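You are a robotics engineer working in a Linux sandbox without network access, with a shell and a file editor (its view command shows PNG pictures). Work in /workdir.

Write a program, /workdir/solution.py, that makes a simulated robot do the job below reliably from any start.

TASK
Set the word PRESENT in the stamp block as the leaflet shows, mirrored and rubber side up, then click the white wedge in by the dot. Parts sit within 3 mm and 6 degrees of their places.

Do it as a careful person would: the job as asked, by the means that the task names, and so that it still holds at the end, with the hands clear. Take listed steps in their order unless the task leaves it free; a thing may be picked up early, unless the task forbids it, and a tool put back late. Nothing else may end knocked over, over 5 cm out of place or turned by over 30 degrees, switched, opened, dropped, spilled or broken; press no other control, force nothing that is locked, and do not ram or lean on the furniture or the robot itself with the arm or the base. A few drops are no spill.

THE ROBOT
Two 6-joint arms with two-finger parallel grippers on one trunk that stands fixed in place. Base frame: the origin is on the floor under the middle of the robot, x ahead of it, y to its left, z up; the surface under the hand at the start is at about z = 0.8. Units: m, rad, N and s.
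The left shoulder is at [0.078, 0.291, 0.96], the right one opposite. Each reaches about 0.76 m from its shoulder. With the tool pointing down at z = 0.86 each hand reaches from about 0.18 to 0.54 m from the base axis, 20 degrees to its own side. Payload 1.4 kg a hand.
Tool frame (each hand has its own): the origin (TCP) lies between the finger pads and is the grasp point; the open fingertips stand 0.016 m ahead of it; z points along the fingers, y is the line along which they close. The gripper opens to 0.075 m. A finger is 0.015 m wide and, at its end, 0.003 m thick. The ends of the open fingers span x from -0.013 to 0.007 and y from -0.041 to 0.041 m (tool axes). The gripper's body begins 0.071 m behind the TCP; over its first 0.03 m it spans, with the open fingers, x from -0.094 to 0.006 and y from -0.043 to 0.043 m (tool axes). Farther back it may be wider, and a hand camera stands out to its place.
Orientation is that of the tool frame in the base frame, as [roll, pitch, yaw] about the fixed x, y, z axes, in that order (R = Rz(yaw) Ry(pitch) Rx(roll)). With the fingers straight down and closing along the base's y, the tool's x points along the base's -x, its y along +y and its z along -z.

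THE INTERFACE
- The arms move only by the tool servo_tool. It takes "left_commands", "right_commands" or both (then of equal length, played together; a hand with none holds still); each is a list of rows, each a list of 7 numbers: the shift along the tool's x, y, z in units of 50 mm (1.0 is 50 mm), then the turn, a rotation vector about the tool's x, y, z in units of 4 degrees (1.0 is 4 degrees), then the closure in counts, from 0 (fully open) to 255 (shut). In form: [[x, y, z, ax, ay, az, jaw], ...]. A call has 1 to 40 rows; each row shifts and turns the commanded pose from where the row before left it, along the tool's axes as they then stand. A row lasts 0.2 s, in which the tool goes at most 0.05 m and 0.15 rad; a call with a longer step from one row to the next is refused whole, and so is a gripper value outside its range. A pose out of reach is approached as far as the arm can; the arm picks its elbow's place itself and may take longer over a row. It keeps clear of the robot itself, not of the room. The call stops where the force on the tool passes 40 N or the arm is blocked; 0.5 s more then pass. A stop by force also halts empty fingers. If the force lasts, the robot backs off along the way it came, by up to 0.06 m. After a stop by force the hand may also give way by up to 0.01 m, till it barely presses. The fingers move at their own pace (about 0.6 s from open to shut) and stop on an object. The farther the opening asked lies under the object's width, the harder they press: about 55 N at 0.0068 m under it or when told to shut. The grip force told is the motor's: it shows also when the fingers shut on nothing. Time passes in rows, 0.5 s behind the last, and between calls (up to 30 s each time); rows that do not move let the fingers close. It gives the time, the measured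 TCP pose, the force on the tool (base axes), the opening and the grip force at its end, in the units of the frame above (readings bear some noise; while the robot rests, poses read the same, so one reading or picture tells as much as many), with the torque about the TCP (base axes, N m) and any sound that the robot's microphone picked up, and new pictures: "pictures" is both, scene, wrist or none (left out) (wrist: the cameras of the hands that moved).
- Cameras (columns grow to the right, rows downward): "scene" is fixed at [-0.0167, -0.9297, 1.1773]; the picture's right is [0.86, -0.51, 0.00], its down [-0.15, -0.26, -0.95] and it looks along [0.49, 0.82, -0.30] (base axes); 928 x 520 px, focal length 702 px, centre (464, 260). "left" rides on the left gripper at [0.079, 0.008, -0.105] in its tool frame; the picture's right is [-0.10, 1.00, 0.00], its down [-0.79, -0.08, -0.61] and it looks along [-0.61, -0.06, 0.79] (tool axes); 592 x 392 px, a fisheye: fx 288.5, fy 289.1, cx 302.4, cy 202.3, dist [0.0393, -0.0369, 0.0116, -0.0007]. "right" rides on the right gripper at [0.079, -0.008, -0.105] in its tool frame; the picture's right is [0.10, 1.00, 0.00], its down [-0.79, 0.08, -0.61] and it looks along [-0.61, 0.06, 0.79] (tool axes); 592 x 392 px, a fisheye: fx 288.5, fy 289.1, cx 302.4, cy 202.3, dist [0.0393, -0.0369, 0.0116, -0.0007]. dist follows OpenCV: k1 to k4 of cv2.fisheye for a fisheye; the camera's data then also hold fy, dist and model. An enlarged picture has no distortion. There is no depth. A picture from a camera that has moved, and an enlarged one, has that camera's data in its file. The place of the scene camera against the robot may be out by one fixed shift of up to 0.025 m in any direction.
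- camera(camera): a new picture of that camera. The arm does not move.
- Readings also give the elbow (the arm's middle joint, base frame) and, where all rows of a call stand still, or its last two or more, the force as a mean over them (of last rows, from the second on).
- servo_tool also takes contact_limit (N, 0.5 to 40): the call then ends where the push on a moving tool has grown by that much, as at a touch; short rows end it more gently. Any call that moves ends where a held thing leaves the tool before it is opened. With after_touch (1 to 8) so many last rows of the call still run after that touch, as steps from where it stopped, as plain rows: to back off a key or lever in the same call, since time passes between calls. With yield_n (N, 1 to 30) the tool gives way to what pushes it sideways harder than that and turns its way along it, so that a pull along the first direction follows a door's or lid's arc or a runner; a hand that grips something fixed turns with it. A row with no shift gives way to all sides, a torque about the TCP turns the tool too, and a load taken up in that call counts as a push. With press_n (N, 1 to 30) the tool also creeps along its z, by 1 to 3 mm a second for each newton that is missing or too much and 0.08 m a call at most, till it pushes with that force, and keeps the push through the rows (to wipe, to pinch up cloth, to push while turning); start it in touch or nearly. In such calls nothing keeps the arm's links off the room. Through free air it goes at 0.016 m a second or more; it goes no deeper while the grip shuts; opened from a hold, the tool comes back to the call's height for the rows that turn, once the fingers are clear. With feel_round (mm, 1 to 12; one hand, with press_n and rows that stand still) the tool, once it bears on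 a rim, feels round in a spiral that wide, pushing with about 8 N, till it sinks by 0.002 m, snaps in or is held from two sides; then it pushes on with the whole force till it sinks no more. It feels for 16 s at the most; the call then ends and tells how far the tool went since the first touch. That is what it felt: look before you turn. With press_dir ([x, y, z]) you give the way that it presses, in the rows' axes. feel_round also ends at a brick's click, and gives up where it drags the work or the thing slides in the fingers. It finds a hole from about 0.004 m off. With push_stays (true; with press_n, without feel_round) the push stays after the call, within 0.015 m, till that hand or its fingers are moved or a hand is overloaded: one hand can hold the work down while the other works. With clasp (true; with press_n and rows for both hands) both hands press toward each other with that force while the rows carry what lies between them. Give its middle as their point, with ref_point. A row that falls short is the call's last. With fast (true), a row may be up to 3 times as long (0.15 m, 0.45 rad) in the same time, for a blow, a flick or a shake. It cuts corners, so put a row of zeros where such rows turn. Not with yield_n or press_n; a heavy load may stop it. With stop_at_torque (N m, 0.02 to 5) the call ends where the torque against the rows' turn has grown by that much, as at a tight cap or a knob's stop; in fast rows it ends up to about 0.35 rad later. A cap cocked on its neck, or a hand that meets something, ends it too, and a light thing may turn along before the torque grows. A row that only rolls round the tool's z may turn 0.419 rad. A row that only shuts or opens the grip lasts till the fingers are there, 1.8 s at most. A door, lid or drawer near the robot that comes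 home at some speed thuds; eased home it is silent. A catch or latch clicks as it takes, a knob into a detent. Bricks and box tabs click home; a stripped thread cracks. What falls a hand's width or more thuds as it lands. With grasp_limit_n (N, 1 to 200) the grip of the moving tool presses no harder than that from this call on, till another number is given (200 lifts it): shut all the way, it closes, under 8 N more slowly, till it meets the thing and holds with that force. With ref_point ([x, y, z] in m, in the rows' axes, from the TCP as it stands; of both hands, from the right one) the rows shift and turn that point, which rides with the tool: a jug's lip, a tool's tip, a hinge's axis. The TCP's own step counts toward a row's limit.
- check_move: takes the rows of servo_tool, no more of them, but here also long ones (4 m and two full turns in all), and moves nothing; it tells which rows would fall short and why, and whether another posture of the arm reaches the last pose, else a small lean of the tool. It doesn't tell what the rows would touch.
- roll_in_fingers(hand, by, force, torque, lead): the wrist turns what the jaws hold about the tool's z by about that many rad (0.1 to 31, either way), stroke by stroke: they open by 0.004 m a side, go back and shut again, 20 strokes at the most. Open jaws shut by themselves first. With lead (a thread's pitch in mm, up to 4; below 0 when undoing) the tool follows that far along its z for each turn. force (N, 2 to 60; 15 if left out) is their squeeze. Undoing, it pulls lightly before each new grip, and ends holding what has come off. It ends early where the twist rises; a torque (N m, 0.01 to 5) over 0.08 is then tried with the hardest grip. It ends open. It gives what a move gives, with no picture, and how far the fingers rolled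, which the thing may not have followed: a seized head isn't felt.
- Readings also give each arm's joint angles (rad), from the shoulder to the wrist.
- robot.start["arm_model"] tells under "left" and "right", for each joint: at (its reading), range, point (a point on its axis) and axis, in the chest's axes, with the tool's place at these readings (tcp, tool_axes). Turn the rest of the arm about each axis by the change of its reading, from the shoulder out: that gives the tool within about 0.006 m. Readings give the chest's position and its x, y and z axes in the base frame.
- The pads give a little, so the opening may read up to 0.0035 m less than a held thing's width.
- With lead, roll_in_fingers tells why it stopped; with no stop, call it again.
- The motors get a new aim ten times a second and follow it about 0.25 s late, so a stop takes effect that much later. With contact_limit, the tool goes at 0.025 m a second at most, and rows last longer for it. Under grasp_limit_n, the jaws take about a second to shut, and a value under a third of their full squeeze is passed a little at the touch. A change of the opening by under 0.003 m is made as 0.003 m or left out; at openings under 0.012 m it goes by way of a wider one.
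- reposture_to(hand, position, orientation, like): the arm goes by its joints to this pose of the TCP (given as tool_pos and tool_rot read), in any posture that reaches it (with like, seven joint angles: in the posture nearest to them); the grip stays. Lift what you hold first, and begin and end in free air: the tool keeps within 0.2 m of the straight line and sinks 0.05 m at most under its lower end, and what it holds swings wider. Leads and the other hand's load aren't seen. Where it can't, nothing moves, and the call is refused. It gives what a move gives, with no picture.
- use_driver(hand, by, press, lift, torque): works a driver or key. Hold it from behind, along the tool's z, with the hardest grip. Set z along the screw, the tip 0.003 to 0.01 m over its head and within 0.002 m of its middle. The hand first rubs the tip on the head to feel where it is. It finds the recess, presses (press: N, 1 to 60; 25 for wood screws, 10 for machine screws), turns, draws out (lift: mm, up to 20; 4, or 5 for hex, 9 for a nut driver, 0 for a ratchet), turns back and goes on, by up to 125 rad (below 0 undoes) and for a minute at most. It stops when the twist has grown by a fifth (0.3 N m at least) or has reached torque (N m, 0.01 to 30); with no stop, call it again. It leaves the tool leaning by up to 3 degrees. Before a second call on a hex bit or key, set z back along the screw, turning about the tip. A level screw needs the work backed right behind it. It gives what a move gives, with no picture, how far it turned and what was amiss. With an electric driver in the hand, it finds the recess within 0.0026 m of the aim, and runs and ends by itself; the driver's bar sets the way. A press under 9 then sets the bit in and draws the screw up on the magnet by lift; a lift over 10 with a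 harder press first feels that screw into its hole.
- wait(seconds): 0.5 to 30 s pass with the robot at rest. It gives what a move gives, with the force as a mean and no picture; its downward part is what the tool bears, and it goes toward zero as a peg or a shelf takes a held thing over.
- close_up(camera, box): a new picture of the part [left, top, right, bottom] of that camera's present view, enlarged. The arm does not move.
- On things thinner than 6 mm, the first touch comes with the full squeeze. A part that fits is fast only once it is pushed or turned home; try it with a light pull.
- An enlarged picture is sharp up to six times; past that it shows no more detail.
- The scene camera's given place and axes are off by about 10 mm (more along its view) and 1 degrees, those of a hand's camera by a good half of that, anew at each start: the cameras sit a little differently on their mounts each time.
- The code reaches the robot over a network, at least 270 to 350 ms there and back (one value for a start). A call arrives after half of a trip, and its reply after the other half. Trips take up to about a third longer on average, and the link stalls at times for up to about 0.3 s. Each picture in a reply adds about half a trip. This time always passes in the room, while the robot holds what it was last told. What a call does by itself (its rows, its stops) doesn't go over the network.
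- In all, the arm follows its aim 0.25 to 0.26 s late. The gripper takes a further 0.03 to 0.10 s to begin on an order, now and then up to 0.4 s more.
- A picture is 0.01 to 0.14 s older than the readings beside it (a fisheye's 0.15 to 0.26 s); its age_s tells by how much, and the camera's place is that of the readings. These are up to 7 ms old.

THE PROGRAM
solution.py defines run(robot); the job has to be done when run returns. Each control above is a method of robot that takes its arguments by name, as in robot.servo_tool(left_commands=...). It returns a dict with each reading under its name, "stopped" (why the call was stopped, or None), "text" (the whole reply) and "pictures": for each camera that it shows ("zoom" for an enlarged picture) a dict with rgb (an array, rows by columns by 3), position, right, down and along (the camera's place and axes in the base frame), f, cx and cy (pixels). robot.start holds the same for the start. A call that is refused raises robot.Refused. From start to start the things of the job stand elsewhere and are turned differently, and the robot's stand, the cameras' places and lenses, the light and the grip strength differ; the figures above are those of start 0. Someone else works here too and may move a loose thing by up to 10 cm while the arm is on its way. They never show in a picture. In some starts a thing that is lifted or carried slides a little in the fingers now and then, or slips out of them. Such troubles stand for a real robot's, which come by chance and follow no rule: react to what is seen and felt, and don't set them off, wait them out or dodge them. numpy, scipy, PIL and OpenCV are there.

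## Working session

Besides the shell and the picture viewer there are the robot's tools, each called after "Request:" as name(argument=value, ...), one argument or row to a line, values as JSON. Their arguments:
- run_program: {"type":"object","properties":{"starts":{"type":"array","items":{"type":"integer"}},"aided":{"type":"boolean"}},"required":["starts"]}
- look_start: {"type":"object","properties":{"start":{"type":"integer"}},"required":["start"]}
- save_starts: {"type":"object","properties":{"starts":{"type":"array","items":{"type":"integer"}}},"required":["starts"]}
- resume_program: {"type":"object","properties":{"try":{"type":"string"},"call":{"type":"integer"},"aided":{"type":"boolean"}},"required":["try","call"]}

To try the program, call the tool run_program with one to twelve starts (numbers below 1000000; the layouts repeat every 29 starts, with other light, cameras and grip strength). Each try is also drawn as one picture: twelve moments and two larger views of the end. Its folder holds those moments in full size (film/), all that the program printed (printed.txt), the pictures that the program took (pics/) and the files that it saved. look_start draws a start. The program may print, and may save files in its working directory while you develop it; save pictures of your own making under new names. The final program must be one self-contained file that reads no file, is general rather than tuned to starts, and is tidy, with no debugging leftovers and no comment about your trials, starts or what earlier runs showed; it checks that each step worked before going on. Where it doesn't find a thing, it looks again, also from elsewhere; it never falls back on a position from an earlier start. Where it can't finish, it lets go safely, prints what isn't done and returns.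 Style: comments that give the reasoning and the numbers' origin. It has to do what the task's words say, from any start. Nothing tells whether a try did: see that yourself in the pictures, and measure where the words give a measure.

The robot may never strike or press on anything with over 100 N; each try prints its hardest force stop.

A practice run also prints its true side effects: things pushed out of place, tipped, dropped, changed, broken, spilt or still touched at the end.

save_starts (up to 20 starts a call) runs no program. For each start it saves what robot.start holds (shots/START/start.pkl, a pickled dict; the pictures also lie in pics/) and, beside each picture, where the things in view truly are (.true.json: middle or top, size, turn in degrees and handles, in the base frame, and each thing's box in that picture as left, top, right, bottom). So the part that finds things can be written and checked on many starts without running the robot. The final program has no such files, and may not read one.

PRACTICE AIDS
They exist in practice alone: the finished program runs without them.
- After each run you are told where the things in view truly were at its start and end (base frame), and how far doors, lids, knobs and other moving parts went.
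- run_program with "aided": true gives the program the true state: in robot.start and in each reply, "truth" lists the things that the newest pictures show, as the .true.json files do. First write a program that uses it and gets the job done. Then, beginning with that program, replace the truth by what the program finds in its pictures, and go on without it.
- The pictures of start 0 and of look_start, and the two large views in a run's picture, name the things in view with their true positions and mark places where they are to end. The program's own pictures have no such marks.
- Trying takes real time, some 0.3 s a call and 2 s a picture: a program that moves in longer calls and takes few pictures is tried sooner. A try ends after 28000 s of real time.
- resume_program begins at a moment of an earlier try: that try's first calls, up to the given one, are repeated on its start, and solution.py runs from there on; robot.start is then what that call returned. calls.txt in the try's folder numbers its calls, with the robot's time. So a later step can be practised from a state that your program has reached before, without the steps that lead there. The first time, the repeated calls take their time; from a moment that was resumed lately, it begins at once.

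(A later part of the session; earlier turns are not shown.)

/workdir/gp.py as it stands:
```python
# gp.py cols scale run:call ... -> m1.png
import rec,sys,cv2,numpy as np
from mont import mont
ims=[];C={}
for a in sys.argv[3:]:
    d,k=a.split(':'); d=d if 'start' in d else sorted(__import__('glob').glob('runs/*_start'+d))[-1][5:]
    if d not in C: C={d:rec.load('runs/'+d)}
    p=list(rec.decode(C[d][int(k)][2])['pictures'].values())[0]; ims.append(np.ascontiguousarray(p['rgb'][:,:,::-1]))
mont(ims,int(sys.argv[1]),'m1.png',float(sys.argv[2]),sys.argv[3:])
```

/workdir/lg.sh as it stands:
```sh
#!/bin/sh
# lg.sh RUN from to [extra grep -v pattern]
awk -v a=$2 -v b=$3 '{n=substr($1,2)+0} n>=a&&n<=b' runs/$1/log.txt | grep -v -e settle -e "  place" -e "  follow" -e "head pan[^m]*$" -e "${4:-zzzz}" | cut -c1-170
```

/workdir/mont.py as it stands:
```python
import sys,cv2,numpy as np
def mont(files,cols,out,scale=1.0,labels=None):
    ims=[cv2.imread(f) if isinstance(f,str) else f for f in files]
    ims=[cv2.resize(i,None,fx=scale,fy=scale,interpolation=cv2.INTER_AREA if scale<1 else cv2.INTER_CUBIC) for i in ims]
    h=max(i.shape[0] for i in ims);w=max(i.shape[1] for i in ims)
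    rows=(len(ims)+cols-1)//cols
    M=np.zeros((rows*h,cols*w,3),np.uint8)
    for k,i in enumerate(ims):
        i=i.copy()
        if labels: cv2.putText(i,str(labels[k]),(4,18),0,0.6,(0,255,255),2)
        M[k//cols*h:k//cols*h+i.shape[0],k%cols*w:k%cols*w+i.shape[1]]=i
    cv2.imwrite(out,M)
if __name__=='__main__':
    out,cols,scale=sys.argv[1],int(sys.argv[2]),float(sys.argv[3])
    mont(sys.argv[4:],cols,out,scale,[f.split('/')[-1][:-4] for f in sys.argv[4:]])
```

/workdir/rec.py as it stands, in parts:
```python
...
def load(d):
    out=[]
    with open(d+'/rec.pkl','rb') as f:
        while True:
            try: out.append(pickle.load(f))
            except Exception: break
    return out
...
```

```bash
cd /workdir && cat > a1.py <<'E'
import rec,sys,numpy as np
d,a,b=sys.argv[1],int(sys.argv[2]),int(sys.argv[3])
L=rec.load('runs/'+d)
for n in range(a,min(b+1,len(L))):
    name,kw,r=L[n]
    tr=r.get('truth') or []
    w=[t for t in tr if t['name'] in('locking wedge','stamp block') or t['name'].startswith('teal')]
    s='left' if any('left' in str(k) for k in kw) or kw.get('camera')=='left' or kw.get('hand')=='left' else 'right'
    print(n,name,{k:(len(v) if isinstance(v,list) and 'comm' in k else v) for k,v in kw.items() if k not in('box','like','position','orientation')},r.get(s+'_tool_pos'),r.get(s+'_force'),r.get('heard',''),' | '.join('%s %s y%s t%s'%(t['name'][:6],t['centre'],t['yaw'],t['tilt']) for t in w) if r.get('pictures') and name=='camera' else '')
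E
python3 a1.py 012_start15 340 400; python3 a1.py 012_start10 450 490
```

```text
340 close_up {'camera': 'left'} None None  
341 close_up {'camera': 'left'} None None  
342 close_up {'camera': 'left'} None None  
343 close_up {'camera': 'left'} None None  
344 close_up {'camera': 'left'} None None  
345 close_up {'camera': 'left'} None None  
346 close_up {'camera': 'left'} None None  
347 close_up {'camera': 'left'} None None  
348 servo_tool {'left_commands': 20} [0.4485, 0.0199, 0.8789] [-0.1, -0.6, -0.1]  
349 camera {'camera': 'left'} None None  teal l [0.454, 0.046, 0.835] y-90.0 t0 | lockin [0.454, 0.029, 0.835] y-90.0 t0 | stamp  [0.454, 0.091, 0.821] y-90.0 t0
350 servo_tool {'left_commands': 2} [0.4492, 0.0212, 0.8675] [3.0, -2.9, -0.2]  
351 camera {'camera': 'left'} None None  teal l [0.454, 0.046, 0.835] y-90.0 t0 | lockin [0.454, 0.029, 0.835] y-90.0 t0 | stamp  [0.454, 0.091, 0.821] y-90.0 t0
352 servo_tool {'left_commands': 2} [0.4506, 0.0218, 0.8722] [1.3, -1.5, -0.5]  
353 servo_tool {'left_commands': 12, 'press_n': 16} [0.4547, 0.0172, 0.8622] [1.0, -2.9, 12.8]  
354 servo_tool {'left_commands': 12, 'press_n': 23} [0.455, 0.0164, 0.8598] [-3.0, -0.7, 20.3]  
355 servo_tool {'left_commands': 12, 'press_n': 30} [0.455, 0.0155, 0.8577] [-7.7, 1.6, 28.6]  
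356 servo_tool {'left_commands': 7} [0.4554, 0.0169, 0.8615] [-6.2, 2.5, 10.7]  
357 servo_tool {'left_commands': 7} [0.4622, 0.0182, 0.876] [-2.2, 2.4, -0.6]  
358 reposture_to {'hand': 'left'} [0.4548, 0.0214, 0.8994] [0.2, 0.6, -2.0]  
359 servo_tool {'left_commands': 7} [0.4585, 0.0876, 0.9166] [1.7, -2.3, 0.2]  
360 camera {'camera': 'left'} None None  teal l [0.456, 0.045, 0.835] y-90.0 t0 | lockin [0.456, 0.029, 0.835] y-89.0 t0 | stamp  [0.456, 0.09, 0.821] y-90.0 t0
361 close_up {'camera': 'left'} None None  
362 close_up {'camera': 'left'} None None  
363 close_up {'camera': 'left'} None None  
364 close_up {'camera': 'left'} None None  
365 close_up {'camera': 'left'} None None  
366 close_up {'camera': 'left'} None None  
367 close_up {'camera': 'left'} None None  
368 close_up {'camera': 'left'} None None  
369 servo_tool {'left_commands': 24} [0.4494, 0.0218, 0.8901] [-3.0, 1.3, -0.6]  
370 camera {'camera': 'left'} None None  teal l [0.456, 0.045, 0.835] y-90.0 t0 | lockin [0.456, 0.029, 0.835] y-89.0 t0 | stamp  [0.456, 0.09, 0.821] y-90.0 t0
371 servo_tool {'left_commands': 5} [0.4549, 0.0213, 0.8718] [-4.0, 2.6, 0.2]  
372 camera {'camera': 'left'} None None  teal l [0.456, 0.045, 0.835] y-90.0 t0 | lockin [0.456, 0.029, 0.835] y-89.0 t0 | stamp  [0.456, 0.09, 0.821] y-90.0 t0
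373 servo_tool {'left_commands': 12, 'press_n': 16} [0.4592, 0.0169, 0.8611] [0.1, 1.1, 12.0]  
374 servo_tool {'left_commands': 12, 'press_n': 23} [0.4587, 0.0153, 0.8596] [1.4, -0.3, 19.5]  
375 servo_tool {'left_commands': 12, 'press_n': 30} [0.4586, 0.0145, 0.8575] [-1.6, 3.1, 27.2]  
376 servo_tool {'left_commands': 7} [0.4583, 0.0155, 0.8612] [-3.4, 3.3, 11.6]  
377 servo_tool {'left_commands': 7} [0.4624, 0.0194, 0.8781] [-3.7, 2.8, -0.9]  
378 reposture_to {'hand': 'left'} [0.4566, 0.0198, 0.8994] [-2.2, 1.2, -2.4]  
379 servo_tool {'left_commands': 7} [0.4621, 0.0912, 0.9239] [5.0, -2.0, 0.5]  
380 camera {'camera': 'left'} None None  teal l [0.456, 0.045, 0.835] y-90.0 t0 | lockin [0.456, 0.028, 0.835] y-90.0 t0 | stamp  [0.456, 0.089, 0.821] y-90.0 t0
381 close_up {'camera': 'left'} None None  
382 close_up {'camera': 'left'} None None  
383 close_up {'camera': 'left'} None None  
384 close_up {'camera': 'left'} None None  
385 close_up {'camera': 'left'} None None  
386 close_up {'camera': 'left'} None None  
387 close_up {'camera': 'left'} None None  
388 close_up {'camera': 'left'} None None  
389 servo_tool {'left_commands': 22} [0.4507, 0.0192, 0.8856] [-3.6, 4.5, -0.5]  
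390 camera {'camera': 'left'} None None  teal l [0.456, 0.045, 0.835] y-90.0 t0 | lockin [0.456, 0.028, 0.835] y-90.0 t0 | stamp  [0.456, 0.089, 0.821] y-90.0 t0
391 servo_tool {'left_commands': 3} [0.4512, 0.0177, 0.8679] [-3.3, 2.5, -1.6]  
392 camera {'camera': 'left'} None None  teal l [0.456, 0.045, 0.835] y-90.0 t0 | lockin [0.456, 0.028, 0.835] y-90.0 t0 | stamp  [0.456, 0.089, 0.821] y-90.0 t0
393 servo_tool {'left_commands': 2} [0.454, 0.0197, 0.8716] [-6.1, 4.5, -0.3]  
394 servo_tool {'left_commands': 12, 'press_n': 16} [0.4559, 0.0175, 0.8604] [2.7, -4.8, 13.5] snap 
395 servo_tool {'left_commands': 6} [0.456, 0.0204, 0.8696] [-4.6, 3.2, -0.4]  
396 servo_tool {'left_commands': 6} [0.4655, 0.0143, 0.905] [-4.1, 3.0, -2.0]  
397 reposture_to {'hand': 'left'} [0.4659, 0.0131, 0.9017] [1.3, -2.8, 0.3]  
398 servo_tool {'left_commands': 7} [0.4631, 0.0887, 0.9152] [4.1, -2.5, 0.1]  
399 camera {'camera': 'left'} None None  teal l [0.456, 0.045, 0.835] y-90.0 t0 | lockin [0.456, 0.028, 0.833] y-90.0 t0 | stamp  [0.456, 0.089, 0.821] y-90.0 t0
400 close_up {'camera': 'left'} None None  
450 servo_tool {'left_commands': 19} [0.514, 0.03, 0.9092] [-4.7, 1.9, -1.1]  
451 camera {'camera': 'left'} None None  teal l [0.505, -0.055, 0.835] y-90.0 t0 | lockin [0.505, -0.071, 0.835] y-90.0 t0 | stamp  [0.505, -0.01, 0.821] y-90.0 t0
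452 close_up {'camera': 'left'} None None  
453 servo_tool {'left_commands': 18} [0.2385, 0.3312, 1.032] [1.8, 0.3, 1.5]  
454 servo_tool {'right_commands': 18} [0.5081, -0.0676, 0.8828] [-5.5, -2.4, -0.5]  
455 camera {'camera': 'right'} None None  teal l [0.505, -0.055, 0.835] y-90.0 t0 | lockin [0.505, -0.071, 0.835] y-90.0 t0 | stamp  [0.505, -0.01, 0.821] y-90.0 t0
456 servo_tool {'right_commands': 4} [0.5048, -0.0709, 0.8626] [0.6, 0.3, -1.1]  
457 camera {'camera': 'right'} None None  teal l [0.505, -0.055, 0.835] y-90.0 t0 | lockin [0.505, -0.071, 0.835] y-90.0 t0 | stamp  [0.505, -0.01, 0.821] y-90.0 t0
458 servo_tool {'right_commands': 12, 'press_n': 16} [0.5064, -0.0691, 0.858] [2.5, -2.0, 12.1]  
459 servo_tool {'right_commands': 12, 'press_n': 23} [0.5068, -0.0684, 0.8562] [-1.1, -5.0, 20.4]  
460 servo_tool {'right_commands': 12, 'press_n': 30} [0.5072, -0.0673, 0.8551] [-5.5, -7.8, 26.0]  
461 servo_tool {'right_commands': 7} [0.5076, -0.0671, 0.8569] [-3.3, -6.1, 12.2]  
462 servo_tool {'right_commands': 7} [0.5053, -0.0586, 0.8707] [-4.6, -1.6, -1.6]  
463 reposture_to {'hand': 'right'} [0.5035, -0.0676, 0.8917] [1.8, 1.7, -1.6]  
464 servo_tool {'right_commands': 7} [0.5099, -0.0082, 0.8835] [-1.5, -0.5, 0.8]  
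465 camera {'camera': 'right'} None None  teal l [0.506, -0.054, 0.835] y-90.0 t0 | lockin [0.506, -0.07, 0.835] y-88.0 t0 | stamp  [0.506, -0.009, 0.821] y-90.0 t0
466 close_up {'camera': 'right'} None None  
467 close_up {'camera': 'right'} None None  
468 close_up {'camera': 'right'} None None  
469 close_up {'camera': 'right'} None None  
470 close_up {'camera': 'right'} None None  
471 close_up {'camera': 'right'} None None  
472 close_up {'camera': 'right'} None None  
473 close_up {'camera': 'right'} None None  
474 servo_tool {'right_commands': 34} [0.5073, -0.0722, 0.8841] [-1.2, -2.0, -0.2]  
475 camera {'camera': 'right'} None None  teal l [0.506, -0.054, 0.835] y-90.0 t0 | lockin [0.506, -0.07, 0.835] y-88.0 t0 | stamp  [0.506, -0.009, 0.821] y-90.0 t0
476 servo_tool {'right_commands': 5} [0.5075, -0.0712, 0.8666] [-0.9, -0.6, 1.0]  
477 camera {'camera': 'right'} None None  teal l [0.506, -0.054, 0.835] y-90.0 t0 | lockin [0.506, -0.07, 0.835] y-88.0 t0 | stamp  [0.506, -0.009, 0.821] y-90.0 t0
478 servo_tool {'right_commands': 12, 'press_n': 16} [0.5081, -0.0715, 0.8602] [-0.7, 3.1, 15.9]  
479 servo_tool {'right_commands': 12, 'press_n': 23} [0.5085, -0.0717, 0.8587] [-4.4, 2.3, 19.8]  
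480 servo_tool {'right_commands': 12, 'press_n': 30} [0.5083, -0.0717, 0.8574] [-8.2, 2.3, 28.3]  
481 servo_tool {'right_commands': 7} [0.5095, -0.0733, 0.8595] [-8.9, -0.3, 11.8]  
482 servo_tool {'right_commands': 7} [0.517, -0.0871, 0.8693] [-5.5, -3.1, -1.1] snap 
483 reposture_to {'hand': 'right'} [0.5087, -0.0782, 0.8923] [4.5, 2.0, -0.9]  
484 servo_tool {'right_commands': 36} [0.5129, -0.0722, 0.8703] [2.6, -0.4, 0.0]  
485 camera {'camera': 'right'} None None  teal l [0.507, -0.054, 0.835] y-90.0 t0 | lockin [0.506, -0.071, 0.833] y-90.0 t0 | stamp  [0.506, -0.009, 0.821] y-90.0 t0
486 close_up {'camera': 'right'} None None  
487 close_up {'camera': 'right'} None None  
488 close_up {'camera': 'right'} None None  
489 close_up {'camera': 'right'} None None  
490 close_up {'camera': 'right'} None None  
```

```bash
cd /workdir && ./lg.sh 012_start23 380 640 adopt | cut -c1-150 | head -120; python3 a1.py 012_start23 0 719 | grep 'stamp  ' | sed 's/.*stamp  //' | uniq -c | head -30
```

```text
[381 660] inspect wedge right 0.63 rival 0.47 (6.9 -146.6 -17.2) yaw -158 tilt 90 ERR [ 0.9  1.4 -0.2] dyaw 28 ttilt 90 
[381 660] plan wedge 3.63 right [0. 1. 0.] tilt 20 [ 0.004  0.041 30.   ]
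[384 665] check wedge 0.50 0.7 (7.4 -146.9 -17.1) yaw -153 tilt 90 ERR [ 1.4  1.1 -0.1] dyaw 33 ttilt 90 
[388 670] check wedge 0.56 0.7 (7.9 -146.9 -17.3) yaw -158 tilt 91 ERR [ 1.9  1.1 -0.3] dyaw 28 ttilt 90 
[389 673] grip wedge 20.9 of 22.0 60.0
[392 675] load wedge 0.59 [-0.1  0.   0. ] 2.0 (7.1 -147.7 8.9) yaw -179 tilt 91 ERR [ 2.1  0.3 -0.1] dyaw 174 ttilt 90 
[392 675] destination 3.28 False (-110.0 -80.0 -17.0) yaw -14 tilt 90 tilt 20
[395 682] load wedge 0.60 [-0.   0.1  0. ] 1.0 (-109.4 -79.7 7.4) yaw -13 tilt 90 ERR [-0.4  0.3  0.4] dyaw 52 ttilt 89 
[401 691] inspect wedge right 0.59 rival 0.55 (-110.5 -79.4 -14.3) yaw 119 tilt 3 ERR [-0.5  0.6  2.7] dyaw 178 ttilt 90 
[404 698] inspect wedge right 0.64 rival 0.59 (-109.5 -78.9 -17.0) yaw -149 tilt 90 ERR [0.5 1.1 0. ] dyaw -90 ttilt 90 
[407 705] inspect wedge right 0.66 rival 0.57 (-109.5 -78.9 -17.0) yaw -149 tilt 90 ERR [0.5 1.1 0. ] dyaw -90 ttilt 90 
[407 705] plan wedge 0.99 right [0. 1. 0.] tilt 55 [-0.034 -0.019 30.   ]
[410 715] check wedge 0.65 1.5 (-110.5 -79.9 -17.4) yaw 7 tilt 90 ERR [-0.5  0.1 -0.4] dyaw 66 ttilt 90 
[414 720] check wedge 0.59 2.5 (-109.1 -80.3 -16.3) yaw -65 tilt 90 ERR [ 0.9 -0.3  0.7] dyaw -6 ttilt 90 
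[415 722] grip wedge 20.6 of 22.0 60.6
[418 724] load wedge 0.46 [-0.   0.2 -0. ] 0.0 (-109.4 -79.8 13.0) yaw -59 tilt 90 ERR [-0.4 -0.8  1. ] dyaw 22 ttilt 90 
[418 724] destination -0.67 True (0.0 -61.0 3.0) yaw -90 tilt 0 tilt -35
[421 731] load wedge 0.71 [0.  0.1 0. ] -0.0 (-0.0 -61.4 35.9) yaw -90 tilt 0 ERR [-0.   0.6  0.9] dyaw 0 ttilt 0 
[425 736] load wedge 0.73 [-0.  -0.  -0.1] 1.0 (0.7 -60.9 17.5) yaw -90 tilt 0 ERR [0.7 0.1 0.5] dyaw -0 ttilt 1 
[428 739] load wedge 0.73 [ 0.  0. -0.] 0.0 (-0.1 -61.2 4.6) yaw -90 tilt 0 ERR [0.9 0.8 0.6] dyaw -0 ttilt 1 
[428 739] down [-0.  -0.2 -5.4] [0. 0. 0.] [-0.1 -0.1 -0. ] [0.4, 0.0, 0.8]
[432 744] seat wedge 0.70 rival 0.66 (-0.2 -61.3 2.9) yaw -90 tilt 0 ERR [0.8 0.7 0.9] dyaw 0 ttilt 0 
[435 748] seat T 0.67 rival 0.67 (-0.6 59.6 3.0) yaw -90 tilt 0 ERR [0.4 0.6 1. ] dyaw 0 ttilt 0 
[436 748] seat N 0.69 rival 0.63 (-0.1 40.0 3.0) yaw -90 tilt 0 ERR [-0.1 -0.   1. ] dyaw 0 ttilt 0 
[437 748] seat E 0.82 rival 0.76 (0.1 21.3 3.0) yaw -90 tilt 0 ERR [0.1 0.3 1. ] dyaw -0 ttilt 0 
[438 748] seat S 0.80 rival 0.73 (0.1 5.7 3.0) yaw -90 tilt 0 ERR [ 0.1 -0.3  1. ] dyaw -0 ttilt 0 
[439 748] seat E 0.82 rival 0.69 (0.1 -9.7 3.0) yaw -90 tilt 0 ERR [0.1 0.3 1. ] dyaw 0 ttilt 0 
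[440 748] seat R 0.90 rival 0.70 (-0.3 -27.4 3.0) yaw -90 tilt 0 ERR [ 0.7 -0.4  1. ] dyaw 0 ttilt 0 
[441 748] seat P 0.92 rival 0.82 (-0.2 -45.7 3.0) yaw -90 tilt 0 ERR [ 0.8 -0.7  1. ] dyaw 0 ttilt 0 
[442 748] seat wedge 0.70 rival 0.65 (-0.1 -62.3 3.3) yaw -90 tilt 0 ERR [ 0.9 -0.3  1.3] dyaw 0 ttilt 0 
[442 748] press inf left (0.0 -61.4 27.0) yaw 0 tilt 180
[445 770] SETBACK a pose is out of reach
[450 783] seat T 0.93 rival 0.76 (-0.6 60.5 2.9) yaw -90 tilt 0 ERR [-0.6  0.5  0.9] dyaw 0 ttilt 0 
[451 783] seat N 0.92 rival 0.62 (-0.4 41.1 2.9) yaw -90 tilt 0 ERR [-0.4  1.1  0.9] dyaw -0 ttilt 0 
[452 783] seat E 0.82 rival 0.74 (-0.4 22.5 2.9) yaw -90 tilt 0 ERR [-0.4  0.5  0.9] dyaw -0 ttilt 0 
[453 783] seat S 0.75 rival 0.75 (-0.5 7.1 2.9) yaw -90 tilt 0 ERR [-0.5  1.1  0.9] dyaw -0 ttilt 0 
[454 783] seat E 0.74 rival 0.74 (-0.7 -8.4 2.9) yaw -90 tilt 0 ERR [-0.7  0.6  0.9] dyaw -0 ttilt 0 
[455 783] seat R 0.82 rival 0.62 (-1.1 -25.5 2.8) yaw -90 tilt 0 ERR [-1.1  1.5  0.8] dyaw 0 ttilt 0 
[456 783] seat P 0.70 rival 0.59 (-1.1 -43.5 3.0) yaw -90 tilt 0 ERR [-1.1  1.5  1. ] dyaw -0 ttilt 0 
[457 783] seat wedge 0.73 rival 0.60 (-1.3 -60.2 1.5) yaw -90 tilt 0 ERR [-1.3  0.8 -0.5] dyaw 0 ttilt 0 
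[457 783] press inf left (0.0 -61.4 27.0) yaw 0 tilt 180
[459 802] SETBACK a pose is out of reach
[464 816] seat T 0.33 rival 0.91 (-0.6 56.5 2.9) yaw -90 tilt 0 ERR [-0.6 -3.5  0.9] dyaw -0 ttilt 0 
[465 816] seat N 0.39 rival 0.76 (-0.6 36.9 2.9) yaw -90 tilt 0 ERR [-0.6 -3.1  0.9] dyaw -0 ttilt 0 
[466 816] seat E 0.46 rival 0.79 (0.5 17.9 2.9) yaw -90 tilt 0 ERR [ 0.5 -4.1  0.9] dyaw -0 ttilt 0 
[467 816] seat S 0.31 rival 0.53 (-0.2 2.0 2.9) yaw -90 tilt 0 ERR [-0.2 -4.   0.9] dyaw 0 ttilt 0 
[468 816] seat E 0.46 rival 0.59 (0.4 -13.7 2.9) yaw -90 tilt 0 ERR [ 0.4 -4.7  0.9] dyaw -0 ttilt 0 
[469 816] seat R 0.29 rival 0.52 (-1.4 -31.1 2.8) yaw -90 tilt 0 ERR [-1.4 -4.1  0.8] dyaw 0 ttilt 0 
[470 816] seat P 0.25 rival 0.49 (-1.0 -49.4 2.9) yaw -90 tilt 0 ERR [-1.  -4.4  0.9] dyaw -0 ttilt 0 
[471 816] seat wedge 0.24 rival 0.51 (-1.3 -65.2 1.4) yaw -90 tilt 0 ERR [-1.3 -4.2 -0.6] dyaw 0 ttilt 0 
[474 828] inspect T left 0.90 rival 0.76 (-0.4 60.1 3.0) yaw -90 tilt 0 ERR [-0.4  0.1  1. ] dyaw 0 ttilt 0 
[477 832] inspect N left 0.75 rival 0.63 (-0.2 40.6 2.8) yaw -90 tilt 0 ERR [-0.2  0.6  0.8] dyaw -0 ttilt 0 
[480 836] inspect E left 0.73 rival 0.68 (-0.4 16.3 3.0) yaw -90 tilt 14 ERR [-0.4 -5.7  1. ] dyaw -0 ttilt 0 
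[484 848] inspect E right 0.70 rival 0.69 (-0.3 18.5 2.8) yaw -90 tilt 0 ERR [-0.3 -3.5  0.8] dyaw -0 ttilt 0 
[487 856] inspect E right 0.70 rival 0.63 (-0.3 18.5 2.8) yaw -90 tilt 0 ERR [-0.3 -3.5  0.8] dyaw -0 ttilt 0 
[490 866] inspect S right 0.79 rival 0.75 (0.7 2.7 2.9) yaw -90 tilt 0 ERR [ 0.7 -3.3  0.9] dyaw 0 ttilt 0 
[493 870] inspect S right 0.78 rival 0.74 (0.6 5.5 3.0) yaw -90 tilt 0 ERR [ 0.6 -0.5  1. ] dyaw -0 ttilt 0 
[496 878] inspect S right 0.75 rival 0.71 (0.6 5.5 3.0) yaw -90 tilt 0 ERR [ 0.6 -0.5  1. ] dyaw -0 ttilt 0 
[499 888] inspect E right 0.72 rival 0.68 (-0.0 -9.8 2.9) yaw -90 tilt 0 ERR [-0.  -0.8  0.9] dyaw -0 ttilt 0 
[502 892] inspect E right 0.77 rival 0.76 (-0.7 -8.9 6.0) yaw -90 tilt 4 ERR [-0.7  0.1  4. ] dyaw -0 ttilt 0 
[505 902] inspect E right 0.75 rival 0.67 (-0.4 -9.4 2.8) yaw -89 tilt 0 ERR [-0.4 -0.4  0.8] dyaw 1 ttilt 0 
[508 913] inspect R right 0.81 rival 0.65 (3.2 -28.8 3.9) yaw -90 tilt 5 ERR [ 3.2 -1.8  1.9] dyaw 0 ttilt 0 
[511 917] inspect R right 0.81 rival 0.79 (3.2 -28.8 3.9) yaw -90 tilt 5 ERR [ 3.2 -1.8  1.9] dyaw 0 ttilt 0 
[514 925] inspect R right 0.84 rival 0.82 (-0.4 -26.7 3.1) yaw -90 tilt 0 ERR [-0.4  0.3  1.1] dyaw 0 ttilt 0 
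[517 934] inspect P right 0.70 rival 0.70 (0.2 -45.8 2.9) yaw -90 tilt 0 ERR [ 0.2 -0.8  0.9] dyaw -0 ttilt 0 
[520 938] inspect P right 0.82 rival 0.62 (0.0 -44.6 2.5) yaw -90 tilt 4 ERR [0.  0.4 0.5] dyaw 0 ttilt 0 
[523 944] inspect wedge right 0.74 rival 0.59 (0.0 -61.5 1.1) yaw 90 tilt 0 ERR [ 0.  -0.5 -0.9] dyaw -180 ttilt 0 
[523 944] press inf left (0.0 -61.4 27.0) yaw 0 tilt 180
[526 956] SETBACK a pose is out of reach
[531 969] seat T 0.32 rival 0.90 (-0.4 55.3 3.0) yaw -90 tilt 0 ERR [ 0.6 -3.7  1. ] dyaw 0 ttilt 0 
[532 969] seat N 0.36 rival 0.80 (-0.4 35.4 2.8) yaw -90 tilt 0 ERR [-0.4 -4.6  0.8] dyaw 0 ttilt 0 
[533 969] seat E 0.46 rival 0.68 (1.1 16.5 2.8) yaw -90 tilt 0 ERR [ 2.1 -4.5  0.8] dyaw -0 ttilt 0 
[534 969] seat S 0.31 rival 0.56 (0.6 0.7 3.0) yaw -90 tilt 0 ERR [ 0.6 -5.3  1. ] dyaw 0 ttilt 0 
[535 969] seat E 0.47 rival 0.62 (0.9 -15.1 2.9) yaw -90 tilt 0 ERR [ 1.9 -5.1  0.9] dyaw 0 ttilt 0 
[536 969] seat R 0.28 rival 0.50 (-0.7 -32.3 3.1) yaw -90 tilt 0 ERR [ 0.3 -5.3  1.1] dyaw 0 ttilt 0 
[537 969] seat P 0.27 rival 0.63 (0.8 -50.2 2.5) yaw -90 tilt 4 ERR [ 1.8 -5.2  0.5] dyaw 0 ttilt 0 
[538 969] seat wedge 0.24 rival 0.51 (0.0 -66.5 1.1) yaw 90 tilt 0 ERR [ 1.  -4.5 -0.9] dyaw -180 ttilt 0 
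[541 982] inspect T left 0.92 rival 0.78 (-0.4 59.9 3.1) yaw -90 tilt 0 ERR [0.6 0.9 1.1] dyaw 0 ttilt 0 
[544 986] inspect N left 0.78 rival 0.63 (-0.2 40.6 2.8) yaw 90 tilt 0 ERR [-0.2  0.6  0.8] dyaw 180 ttilt 0 
[547 989] inspect E left 0.81 rival 0.73 (-0.4 15.1 2.9) yaw -90 tilt 15 ERR [ 0.6 -5.9  0.9] dyaw -0 ttilt 0 
[551 1000] inspect wedge right 0.71 rival 0.60 (0.1 -62.5 1.1) yaw 90 tilt 0 ERR [ 1.1 -0.5 -0.9] dyaw -180 ttilt 0 
[551 1000] plan wedge 1.01 right [ 0. -1.  0.] tilt -25 [ 0.011  0.    30.   ]
[554 1004] check wedge 0.72 3.4 (-0.2 -65.7 2.1) yaw 90 tilt 0 ERR [ 0.8 -3.7  0.1] dyaw -180 ttilt 0 
[558 1009] check wedge 0.68 3.8 (0.1 -62.0 1.6) yaw 90 tilt 0 ERR [ 1.1  0.  -0.4] dyaw -180 ttilt 0 
[559 1012] grip wedge 20.6 of 22.0 60.2
[562 1014] load wedge 0.81 [0.3 0.2 0.3] 2.0 (0.6 -62.2 30.5) yaw 90 tilt 0 ERR [ 0.6 -0.2  0.5] dyaw 180 ttilt 0 
[565 1017] load wedge 0.83 [-0.1  0.1  0.1] 1.0 (1.1 -65.5 55.5) yaw 90 tilt 0 ERR [ 1.1 -3.5  0.5] dyaw 180 ttilt 0 
[568 1021] load wedge 0.76 [-0.1 -0.   0. ] 0.0 (-107.3 -75.8 7.3) yaw 120 tilt 1 ERR [ 0.7 -0.8  0.3] dyaw 180 ttilt 1 
[574 1031] inspect P right 0.92 rival 0.75 (-0.3 -45.9 2.8) yaw -90 tilt 3 ERR [ 0.7 -0.9  0.8] dyaw 0 ttilt 0 
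[574 1031] plan P 0.49 right [0. 1. 0.] tilt -27 [ 0.024  0.    30.   ]
[577 1035] check P 0.91 0.3 (-0.3 -46.0 2.6) yaw -90 tilt 3 ERR [ 0.7 -1.   0.6] dyaw 0 ttilt 0 
[581 1040] check P 0.91 0.4 (-0.3 -45.8 2.4) yaw -90 tilt 2 ERR [ 0.7 -0.8  0.4] dyaw 0 ttilt 0 
[583 1044] grip P 20.9 of 22.0 59.7
[586 1046] load P 0.85 [ 0.9  0.4 -0.6] 56.0 (-0.9 -46.3 30.1) yaw -90 tilt 1 ERR [ 1.1 -0.3  1.1] dyaw -0 ttilt 0 
[589 1049] load P 0.87 [ 0. -0. -0.] -2.0 (-1.0 -46.8 52.5) yaw -90 tilt 1 ERR [ 1.  -0.8  0.5] dyaw -0 ttilt 0 
[593 1060] load P 0.82 [-0.1  0.  -0.4] -40.0 (-117.0 62.2 10.4) yaw 149 tilt 2 ERR [-1.   0.2  1.4] dyaw 0 ttilt 1 
[599 1076] inspect R right 0.92 rival 0.75 (0.2 -27.2 2.9) yaw -90 tilt 0 ERR [ 1.2 -0.2  0.9] dyaw 1 ttilt 0 
[599 1076] plan R 0.49 right [0. 1. 0.] tilt -25 [ 0.105 -0.001 30.   ]
[602 1080] check R 0.89 0.2 (0.2 -27.2 2.7) yaw -90 tilt 0 ERR [ 1.2 -0.2  0.7] dyaw 1 ttilt 0 
[606 1086] check R 0.87 0.4 (-0.0 -27.5 2.8) yaw -90 tilt 0 ERR [ 1.  -0.5  0.8] dyaw 1 ttilt 0 
[608 1090] grip R 20.9 of 22.0 59.8
[611 1092] load R 0.87 [-0.2  0.2 -0.2] 9.0 (-0.1 -27.4 27.9) yaw -90 tilt 1 ERR [ 0.9 -0.4  0.9] dyaw 1 ttilt 1 
[614 1095] load R 0.85 [-0.  0.  0.] 1.0 (-7.3 -28.9 38.3) yaw -91 tilt 3 ERR [0.7 0.1 1.3] dyaw 0 ttilt 2 
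[617 1104] load R 0.78 [-0. -0.  0.] -5.0 (-116.9 -192.0 12.9) yaw 120 tilt 1 ERR [ 1.1 -0.   0.9] dyaw -0 ttilt 2 
[623 1119] inspect E right 0.90 rival 0.78 (0.5 -9.8 3.0) yaw -90 tilt 0 ERR [0.5 0.2 1. ] dyaw -0 ttilt 0 
[623 1119] plan E 0.51 right [0. 1. 0.] tilt -30 [ 0.016 -0.    30.   ]
[626 1123] check E 0.93 0.3 (0.4 -9.7 2.7) yaw -90 tilt 0 ERR [0.4 0.3 0.7] dyaw -0 ttilt 0 
[630 1128] check E 0.92 0.3 (0.5 -10.0 2.7) yaw -90 tilt 0 ERR [0.5 0.  0.7] dyaw 0 ttilt 0 
[633 1133] grip E 20.9 of 22.0 60.1
[636 1135] load E 0.72 [-0.4  0.3 -0.3] 3.0 (-1.5 -10.7 25.2) yaw -90 tilt 1 ERR [-0.5  0.3  0.2] dyaw 0 ttilt 1 
[639 1138] load E 0.72 [ 0. -0. -0.] -0.0 (-1.3 -11.9 51.8) yaw -90 tilt 1 ERR [-0.3 -0.9  0.8] dyaw 0 ttilt 1 
     30 [0.555, -0.06, 0.821] y-90.0 t0
      7 [0.555, -0.059, 0.821] y-90.0 t0
      1 [0.555, -0.06, 0.821] y-90.0 t0
     16 [0.556, -0.059, 0.821] y-90.0 t0
      1 [0.555, -0.06, 0.821] y-90.0 t0
     57 [0.555, -0.059, 0.821] y-90.0 t0
      1 [0.556, -0.06, 0.821] y-90.0 t0
      1 [0.556, -0.061, 0.821] y-90.0 t0
     19 [0.562, -0.066, 0.821] y-90.0 t0
      1 [0.564, -0.068, 0.821] y-90.0 t0
     48 [0.565, -0.068, 0.821] y-90.0 t0
```

```bash
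cd /workdir && ./lg.sh 012_start24 0 200 adopt | cut -c1-150 | head -90; python3 a1.py 012_start24 0 798 | grep 'stamp  ' | sed 's/ camera.*stamp  / /' | uniq -f1 | head -30
```

```text
[11 16] leaflet [-0.028 -0.473] 1.1678423038980297
[22 48] inspect T right 0.90 rival 0.76 (-34.7 -134.5 -12.0) yaw -82 tilt 0 ERR [0.3 0.5 0. ] dyaw 0 ttilt 0 
[22 48] plan T 2.62 right [-1.  0.  0.] tilt 15 [-0.001  0.004 30.   ]
[25 54] check T 0.91 0.6 (-34.7 -134.7 -11.6) yaw -81 tilt 0 ERR [0.3 0.3 0.4] dyaw 1 ttilt 0 
[29 59] check T 0.88 0.7 (-34.9 -134.3 -11.3) yaw -82 tilt 1 ERR [0.1 0.7 0.7] dyaw 0 ttilt 0 
[31 63] grip T 16.8 of 18.0 58.0
[34 65] load T 0.89 [-0.8  0.3 -0.4] 2.0 (-35.6 -135.1 16.0) yaw -82 tilt 1 ERR [ 0.4 -0.1  0. ] dyaw 0 ttilt 0 
[34 65] destination 2.62 False (-110.0 90.0 -12.0) yaw 30 tilt 0 tilt 15
[37 71] load T 0.86 [-0.   0.1  0. ] -2.0 (-105.8 87.3 9.0) yaw 30 tilt 0 ERR [-0.8  0.3 -0. ] dyaw 0 ttilt 1 
[43 81] inspect T right 0.89 rival 0.75 (-111.6 89.9 -11.9) yaw 30 tilt 0 ERR [-0.6 -0.1  0.1] dyaw 0 ttilt 0 
[43 81] plan T 0.63 left [ 0. -1.  0.] tilt -20 [-0.045  0.078 30.   ]
[47 95] check T 0.91 0.7 (-111.2 89.5 -11.7) yaw 30 tilt 0 ERR [-0.2 -0.5  0.3] dyaw 0 ttilt 0 
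[51 100] check T 0.90 0.2 (-111.2 89.6 -11.7) yaw 30 tilt 1 ERR [-0.2 -0.4  0.3] dyaw 0 ttilt 0 
[53 104] grip T 20.8 of 22.0 58.0
[56 106] load T 0.74 [0.4 0.2 0.3] 1.0 (-111.1 89.0 19.3) yaw 30 tilt 1 ERR [-1.1  0.  -0.7] dyaw -0 ttilt 0 
[56 106] destination -0.38 True (0.0 52.6 5.0) yaw -90 tilt 0 tilt -20
[59 116] load T 0.74 [0. 0. 0.] 0.0 (0.5 53.1 35.6) yaw -90 tilt 0 ERR [-0.5  0.1 -0.4] dyaw -0 ttilt 1 
[63 121] load T 0.74 [-0.  0. -0.] 0.0 (-2.0 54.7 14.2) yaw -90 tilt 1 ERR [-0.   0.7  0.2] dyaw 0 ttilt 1 
[66 124] load T 0.74 [ 0. -0.  0.] -1.0 (-0.7 52.1 6.7) yaw -90 tilt 0 ERR [ 0.3 -0.9 -0.3] dyaw -0 ttilt 1 
[66 124] down [-0.7 -0.6 -5.3] [0. 0. 0.] [-0.1  0.1 -0.2] [0.5, -1.2, 1.3]
[67 127] slid 0.004 lag 2.1 [4.7, -2.9, -1.3]
[68 128] slid 0.007 lag 4.6 [1.6, -2.8, -2.2]
[72 132] seat T 0.86 rival 0.77 (-0.4 60.1 3.1) yaw -90 tilt 0 ERR [-0.4  1.1  1.1] dyaw -0 ttilt 0 
[76 143] inspect N right 0.84 rival 0.53 (69.8 -161.3 -12.2) yaw 179 tilt 0 ERR [ 0.8  0.7 -0.2] dyaw -0 ttilt 0 
[76 143] plan N 1.70 right [ 0. -1.  0.] tilt 30 [ 0.     0.019 30.   ]
[79 148] check N 0.87 0.7 (70.3 -161.1 -12.0) yaw 179 tilt 1 ERR [ 1.3  0.9 -0. ] dyaw -0 ttilt 0 
[83 153] check N 0.74 0.8 (70.9 -161.2 -12.1) yaw 178 tilt 0 ERR [ 1.9  0.8 -0.1] dyaw -1 ttilt 0 
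[84 155] grip N 20.8 of 22.0 58.7
[87 157] load N 0.80 [0.3 0.3 0. ] 7.0 (69.0 -160.9 13.1) yaw 179 tilt 1 ERR [1.  1.1 0.1] dyaw -0 ttilt 0 
[87 157] destination 0.51 True (0.0 33.1 5.0) yaw -90 tilt 0 tilt 30
[90 163] load N 0.76 [ 0.1 -0.  -0.1] 3.0 (0.9 32.1 38.0) yaw -90 tilt 0 ERR [-0.1  2.1  0. ] dyaw -0 ttilt 1 
[94 168] load N 0.74 [ 0.1 -0.1 -0.2] 2.0 (-0.7 32.1 14.1) yaw -90 tilt 0 ERR [0.3 2.1 0.1] dyaw 0 ttilt 1 
[97 170] load N 0.66 [ 0.1  0.  -0.2] -1.0 (-0.6 32.9 3.4) yaw -90 tilt 0 ERR [0.4 1.9 0.4] dyaw -0 ttilt 1 
[97 170] down [-0.6 -0.2 -8.6] [0. 0. 0.] [-0.  0. -0.] [5.3, 2.7, 0.0]
[98 174] slid 0.004 lag 2.2 [-5.2, -4.5, 1.7]
[99 175] slid 0.007 lag 4.4 [-4.9, -4.4, 1.2]
[103 179] seat N 0.30 rival 0.85 (1.5 41.5 3.0) yaw -89 tilt 0 ERR [ 2.5  1.5 -3. ] dyaw 1 ttilt 34 
[106 187] inspect N right 0.86 rival 0.59 (-1.3 40.0 6.0) yaw -90 tilt 35 ERR [-0.3  0.  -0. ] dyaw -0 ttilt 34 
[106 187] SETBACK no grasp reaches the N
[111 196] inspect N right 0.86 rival 0.60 (-2.0 39.5 4.7) yaw 90 tilt 34 ERR [-1.  -0.5 -1.3] dyaw 180 ttilt 34 
[111 196] SETBACK no grasp reaches the N
[116 203] inspect N right 0.90 rival 0.60 (-1.4 40.3 6.1) yaw 90 tilt 35 ERR [-0.4  0.3  0.1] dyaw 180 ttilt 34 
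[116 203] SETBACK no grasp reaches the N
[121 210] inspect N right 0.85 rival 0.54 (-0.5 40.3 6.6) yaw -90 tilt 35 ERR [0.5 0.3 0.6] dyaw -0 ttilt 34 
[121 210] SETBACK no grasp reaches the N
[126 217] inspect N right 0.82 rival 0.60 (-1.4 40.1 5.5) yaw -90 tilt 35 ERR [-0.4  0.1 -0.5] dyaw -0 ttilt 34 
[126 217] SETBACK no grasp reaches the N
[131 223] inspect N right 0.90 rival 0.63 (-1.5 40.3 6.0) yaw 90 tilt 35 ERR [-0.5  0.3  0. ] dyaw 180 ttilt 34 
[131 223] SETBACK no grasp reaches the N
[136 231] inspect N right 0.86 rival 0.54 (-1.3 40.0 5.9) yaw 90 tilt 35 ERR [ 0.7 -1.  -0.1] dyaw 180 ttilt 34 
[136 231] SETBACK no grasp reaches the N
[141 237] inspect N right 0.82 rival 0.53 (-1.3 39.5 6.2) yaw -90 tilt 35 ERR [ 0.7 -1.5  0.2] dyaw -0 ttilt 34 
[144 244] inspect N right 0.88 rival 0.56 (-0.8 41.1 6.5) yaw 91 tilt 39 ERR [1.2 0.1 0.5] dyaw -179 ttilt 34 
[144 244] plan N 10.11 left [ 0.236 -0.755 -0.612] tilt 48 [-0. -0. 30.]
[147 258] check N hidden
[150 262] check N hidden
[151 264] grip N 22.4 of 33.1 57.7
[154 266] load N 0.22 [3.8 0.3 3.1] -90.0 (-9.2 41.9 19.1) yaw 104 tilt 7 ERR [-24.2  33.4   7.1] dyaw 20 ttilt 84 
[154 266] destination 3.05 False (-110.0 90.0 -12.0) yaw 60 tilt 0 tilt 46
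[157 272] load N 0.09 [-0. -0. -0.] -1.0 (-109.5 89.5 9.3) yaw 60 tilt 0 ERR [-124.1   83.7   -1.7] dyaw -30 ttilt 87 
[163 282] inspect N left 0.28 rival 0.26 (-107.3 98.8 -10.6) yaw 119 tilt 80 ERR [-121.8   93.1  -21.6] dyaw 30 ttilt 87 
[169 292] inspect N left 0.61 rival 0.55 (5.1 11.8 10.6) yaw -62 tilt 90 ERR [-9.4  6.  -0.4] dyaw -151 ttilt 87 
[172 301] inspect N left 0.75 rival 0.62 (4.3 18.6 15.1) yaw -97 tilt 95 ERR [-10.3  12.9   4.1] dyaw 174 ttilt 87 
[175 310] inspect N left 0.73 rival 0.71 (4.3 17.4 15.0) yaw -26 tilt 89 ERR [-10.3  11.6   4. ] dyaw -115 ttilt 87 
[175 310] plan N 5.90 right [-1.  0.  0.] tilt 26 [ 2.081 -1.013 30.   ]
[179 326] check N 0.56 4.3 (0.5 18.1 14.8) yaw -25 tilt 88 ERR [-14.1  12.3   3.8] dyaw -114 ttilt 87 
[183 331] check N 0.50 3.0 (1.6 18.7 17.4) yaw -25 tilt 88 ERR [-12.9  13.    6.4] dyaw -114 ttilt 87 
[186 336] grip N 20.8 of 21.0 58.1
[189 338] load N 0.61 [ 3.7 -0.1 -4.2] -170.0 (0.8 11.8 50.5) yaw -24 tilt 79 ERR [-13.8   6.    7.5] dyaw -132 ttilt 88 
[189 338] destination 5.50 False (20.0 -200.0 -13.0) yaw 30 tilt 90 tilt 16
[192 344] load N 0.65 [ 0. -0. -0.] -3.0 (17.9 -201.2 8.3) yaw 30 tilt 90 ERR [7.9 5.5 9.3] dyaw 86 ttilt 99 
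[200 358] inspect N right 0.73 rival 0.61 (16.5 -197.9 -13.4) yaw -47 tilt 90 ERR [7.5 9.6 4.6] dyaw 21 ttilt 90 
Traceback (most recent call last):
  File "/workdir/rec.py", line 46, in run
    try: fn(Rec(robot))
         ~~^^^^^^^^^^^^
  File "solution.py", line 2122, in run
    job.persist(job.lock, tries=5)
    ~~~~~~~~~~~^^^^^^^^^^^^^^^^^^^
  File "solution.py", line 2108, in persist
    if step(*arguments):
       ~~~~^^^^^^^^^^^^
  File "solution.py", line 2075, in lock
    self.persist(self.set_row, tries=3)
    ~~~~~~~~~~~~^^^^^^^^^^^^^^^^^^^^^^^
  File "solution.py", line 2108, in persist
    if step(*arguments):
       ~~~~^^^^^^^^^^^^
  File "solution.py", line 2062, in set_row
    self.persist(self.advance, part)
10 [0.505, -0.01, 0.821] y-90.0 t0
71 [0.505, -0.009, 0.821] y-90.0 t0
135 [0.505, -0.01, 0.821] y-90.0 t0
153 [0.496, -0.007, 0.831] y-84.0 t7
156 [0.495, 0.001, 0.825] y-85.0 t3
286 [0.496, 0.0, 0.825] y-85.0 t3
294 [0.496, 0.0, 0.825] y-86.0 t3
299 [0.496, -0.001, 0.825] y-86.0 t3
332 [0.496, -0.001, 0.825] y-85.0 t3
340 [0.496, -0.001, 0.825] y-86.0 t3
356 [0.496, -0.002, 0.825] y-85.0 t3
409 [0.496, -0.002, 0.825] y-86.0 t3
417 [0.496, -0.003, 0.825] y-86.0 t3
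460 [0.497, -0.003, 0.825] y-86.0 t3
572 [0.498, -0.003, 0.825] y-86.0 t3
588 [0.498, -0.003, 0.825] y-87.0 t3
695 [0.5, -0.003, 0.825] y-88.0 t3
751 [0.499, -0.003, 0.825] y-88.0 t3
```

```bash
cd /workdir && python3 gp.py 3 0.55 24:94 24:97 24:103 24:106 24:111 24:144 && awk '{n=substr($1,2)+0} n>=94&&n<=106' runs/012_start24/log.txt | cut -c1-200; python3 a1.py 012_start24 94 104
```

```text
[94 168] load N 0.74 [ 0.1 -0.1 -0.2] 2.0 (-0.7 32.1 14.1) yaw -90 tilt 0 ERR [0.3 2.1 0.1] dyaw 0 ttilt 1 
[95 170]   follow [ 0. -2. 10. -7. -0. -1.] [ 0. -2. -1. -3. -0. -1.] False True
[96 170]   place right share 0.83  [-0.3  0.1 -0.4 -0.4 -1.5 -1. ]
[97 170] load N 0.66 [ 0.1  0.  -0.2] -1.0 (-0.6 32.9 3.4) yaw -90 tilt 0 ERR [0.4 1.9 0.4] dyaw -0 ttilt 1 
[97 170] down [-0.6 -0.2 -8.6] [0. 0. 0.] [-0.  0. -0.] [5.3, 2.7, 0.0]
[98 174]   follow [ -3. -20.  17.  -7.  -5.  -0.] [ 0. -2. -1. -3. -0. -1.] False True
[98 174] slid 0.004 lag 2.2 [-5.2, -4.5, 1.7]
[99 175]   follow [ -6.  -8. -10.  19.  -7.  -1.] [ 0. -2. -1. -3. -0. -1.] False True
[99 175] slid 0.007 lag 4.4 [-4.9, -4.4, 1.2]
[101 179]   follow [-2. -3.  2. -7.  3. -3.] [ 0. -2. -1. -3. -0. -1.] True True
[102 179]   place right share 0.84  [-1.4 -0.7  1.1 -3.1 -0.   0.1]
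[103 179] seat N 0.30 rival 0.85 (1.5 41.5 3.0) yaw -89 tilt 0 ERR [ 2.5  1.5 -3. ] dyaw 1 ttilt 34 
[104 187]   follow [  0.  28. -43.  24.  -5.   0.] [ 1. -2. -2. -1. -1. -1.] True True
[105 187]   place right share 0.82 rough [-0.2  5.6 -2.3 -2.6  6.9  5. ]
[106 187] inspect N right 0.86 rival 0.59 (-1.3 40.0 6.0) yaw -90 tilt 35 ERR [-0.3  0.  -0. ] dyaw -0 ttilt 34 
[106 187] SETBACK no grasp reaches the N
94 close_up {'camera': 'right'} None None  
95 servo_tool {'right_commands': 3} [0.4993, 0.0236, 0.8602] [5.3, 2.7, 0.0]  
96 camera {'camera': 'right'} None None  teal l [0.478, 0.153, 0.821] y17.0 t0 | lockin [0.518, -0.126, 0.816] y103.0 t90 | stamp  [0.505, -0.009, 0.821] y-90.0 t0
97 close_up {'camera': 'right'} None None  
98 servo_tool {'right_commands': 4} [0.5011, 0.0325, 0.8679] [-5.2, -4.5, 1.7]  
99 servo_tool {'right_commands': 3} [0.5013, 0.0335, 0.868] [-4.9, -4.4, 1.2]  
100 servo_tool {'right_commands': 2} [0.4988, 0.0378, 0.8627] [-5.0, -3.9, -0.5]  
101 servo_tool {'right_commands': 6} [0.5001, 0.038, 0.8994] [-5.4, -2.7, -1.3]  
102 camera {'camera': 'right'} None None  teal l [0.478, 0.153, 0.821] y17.0 t0 | lockin [0.518, -0.126, 0.816] y103.0 t90 | stamp  [0.505, -0.009, 0.821] y-90.0 t0
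103 close_up {'camera': 'right'} None None  
104 servo_tool {'right_commands': 28} [0.5158, 0.0157, 0.8695] [2.8, 0.8, 1.4]  
```

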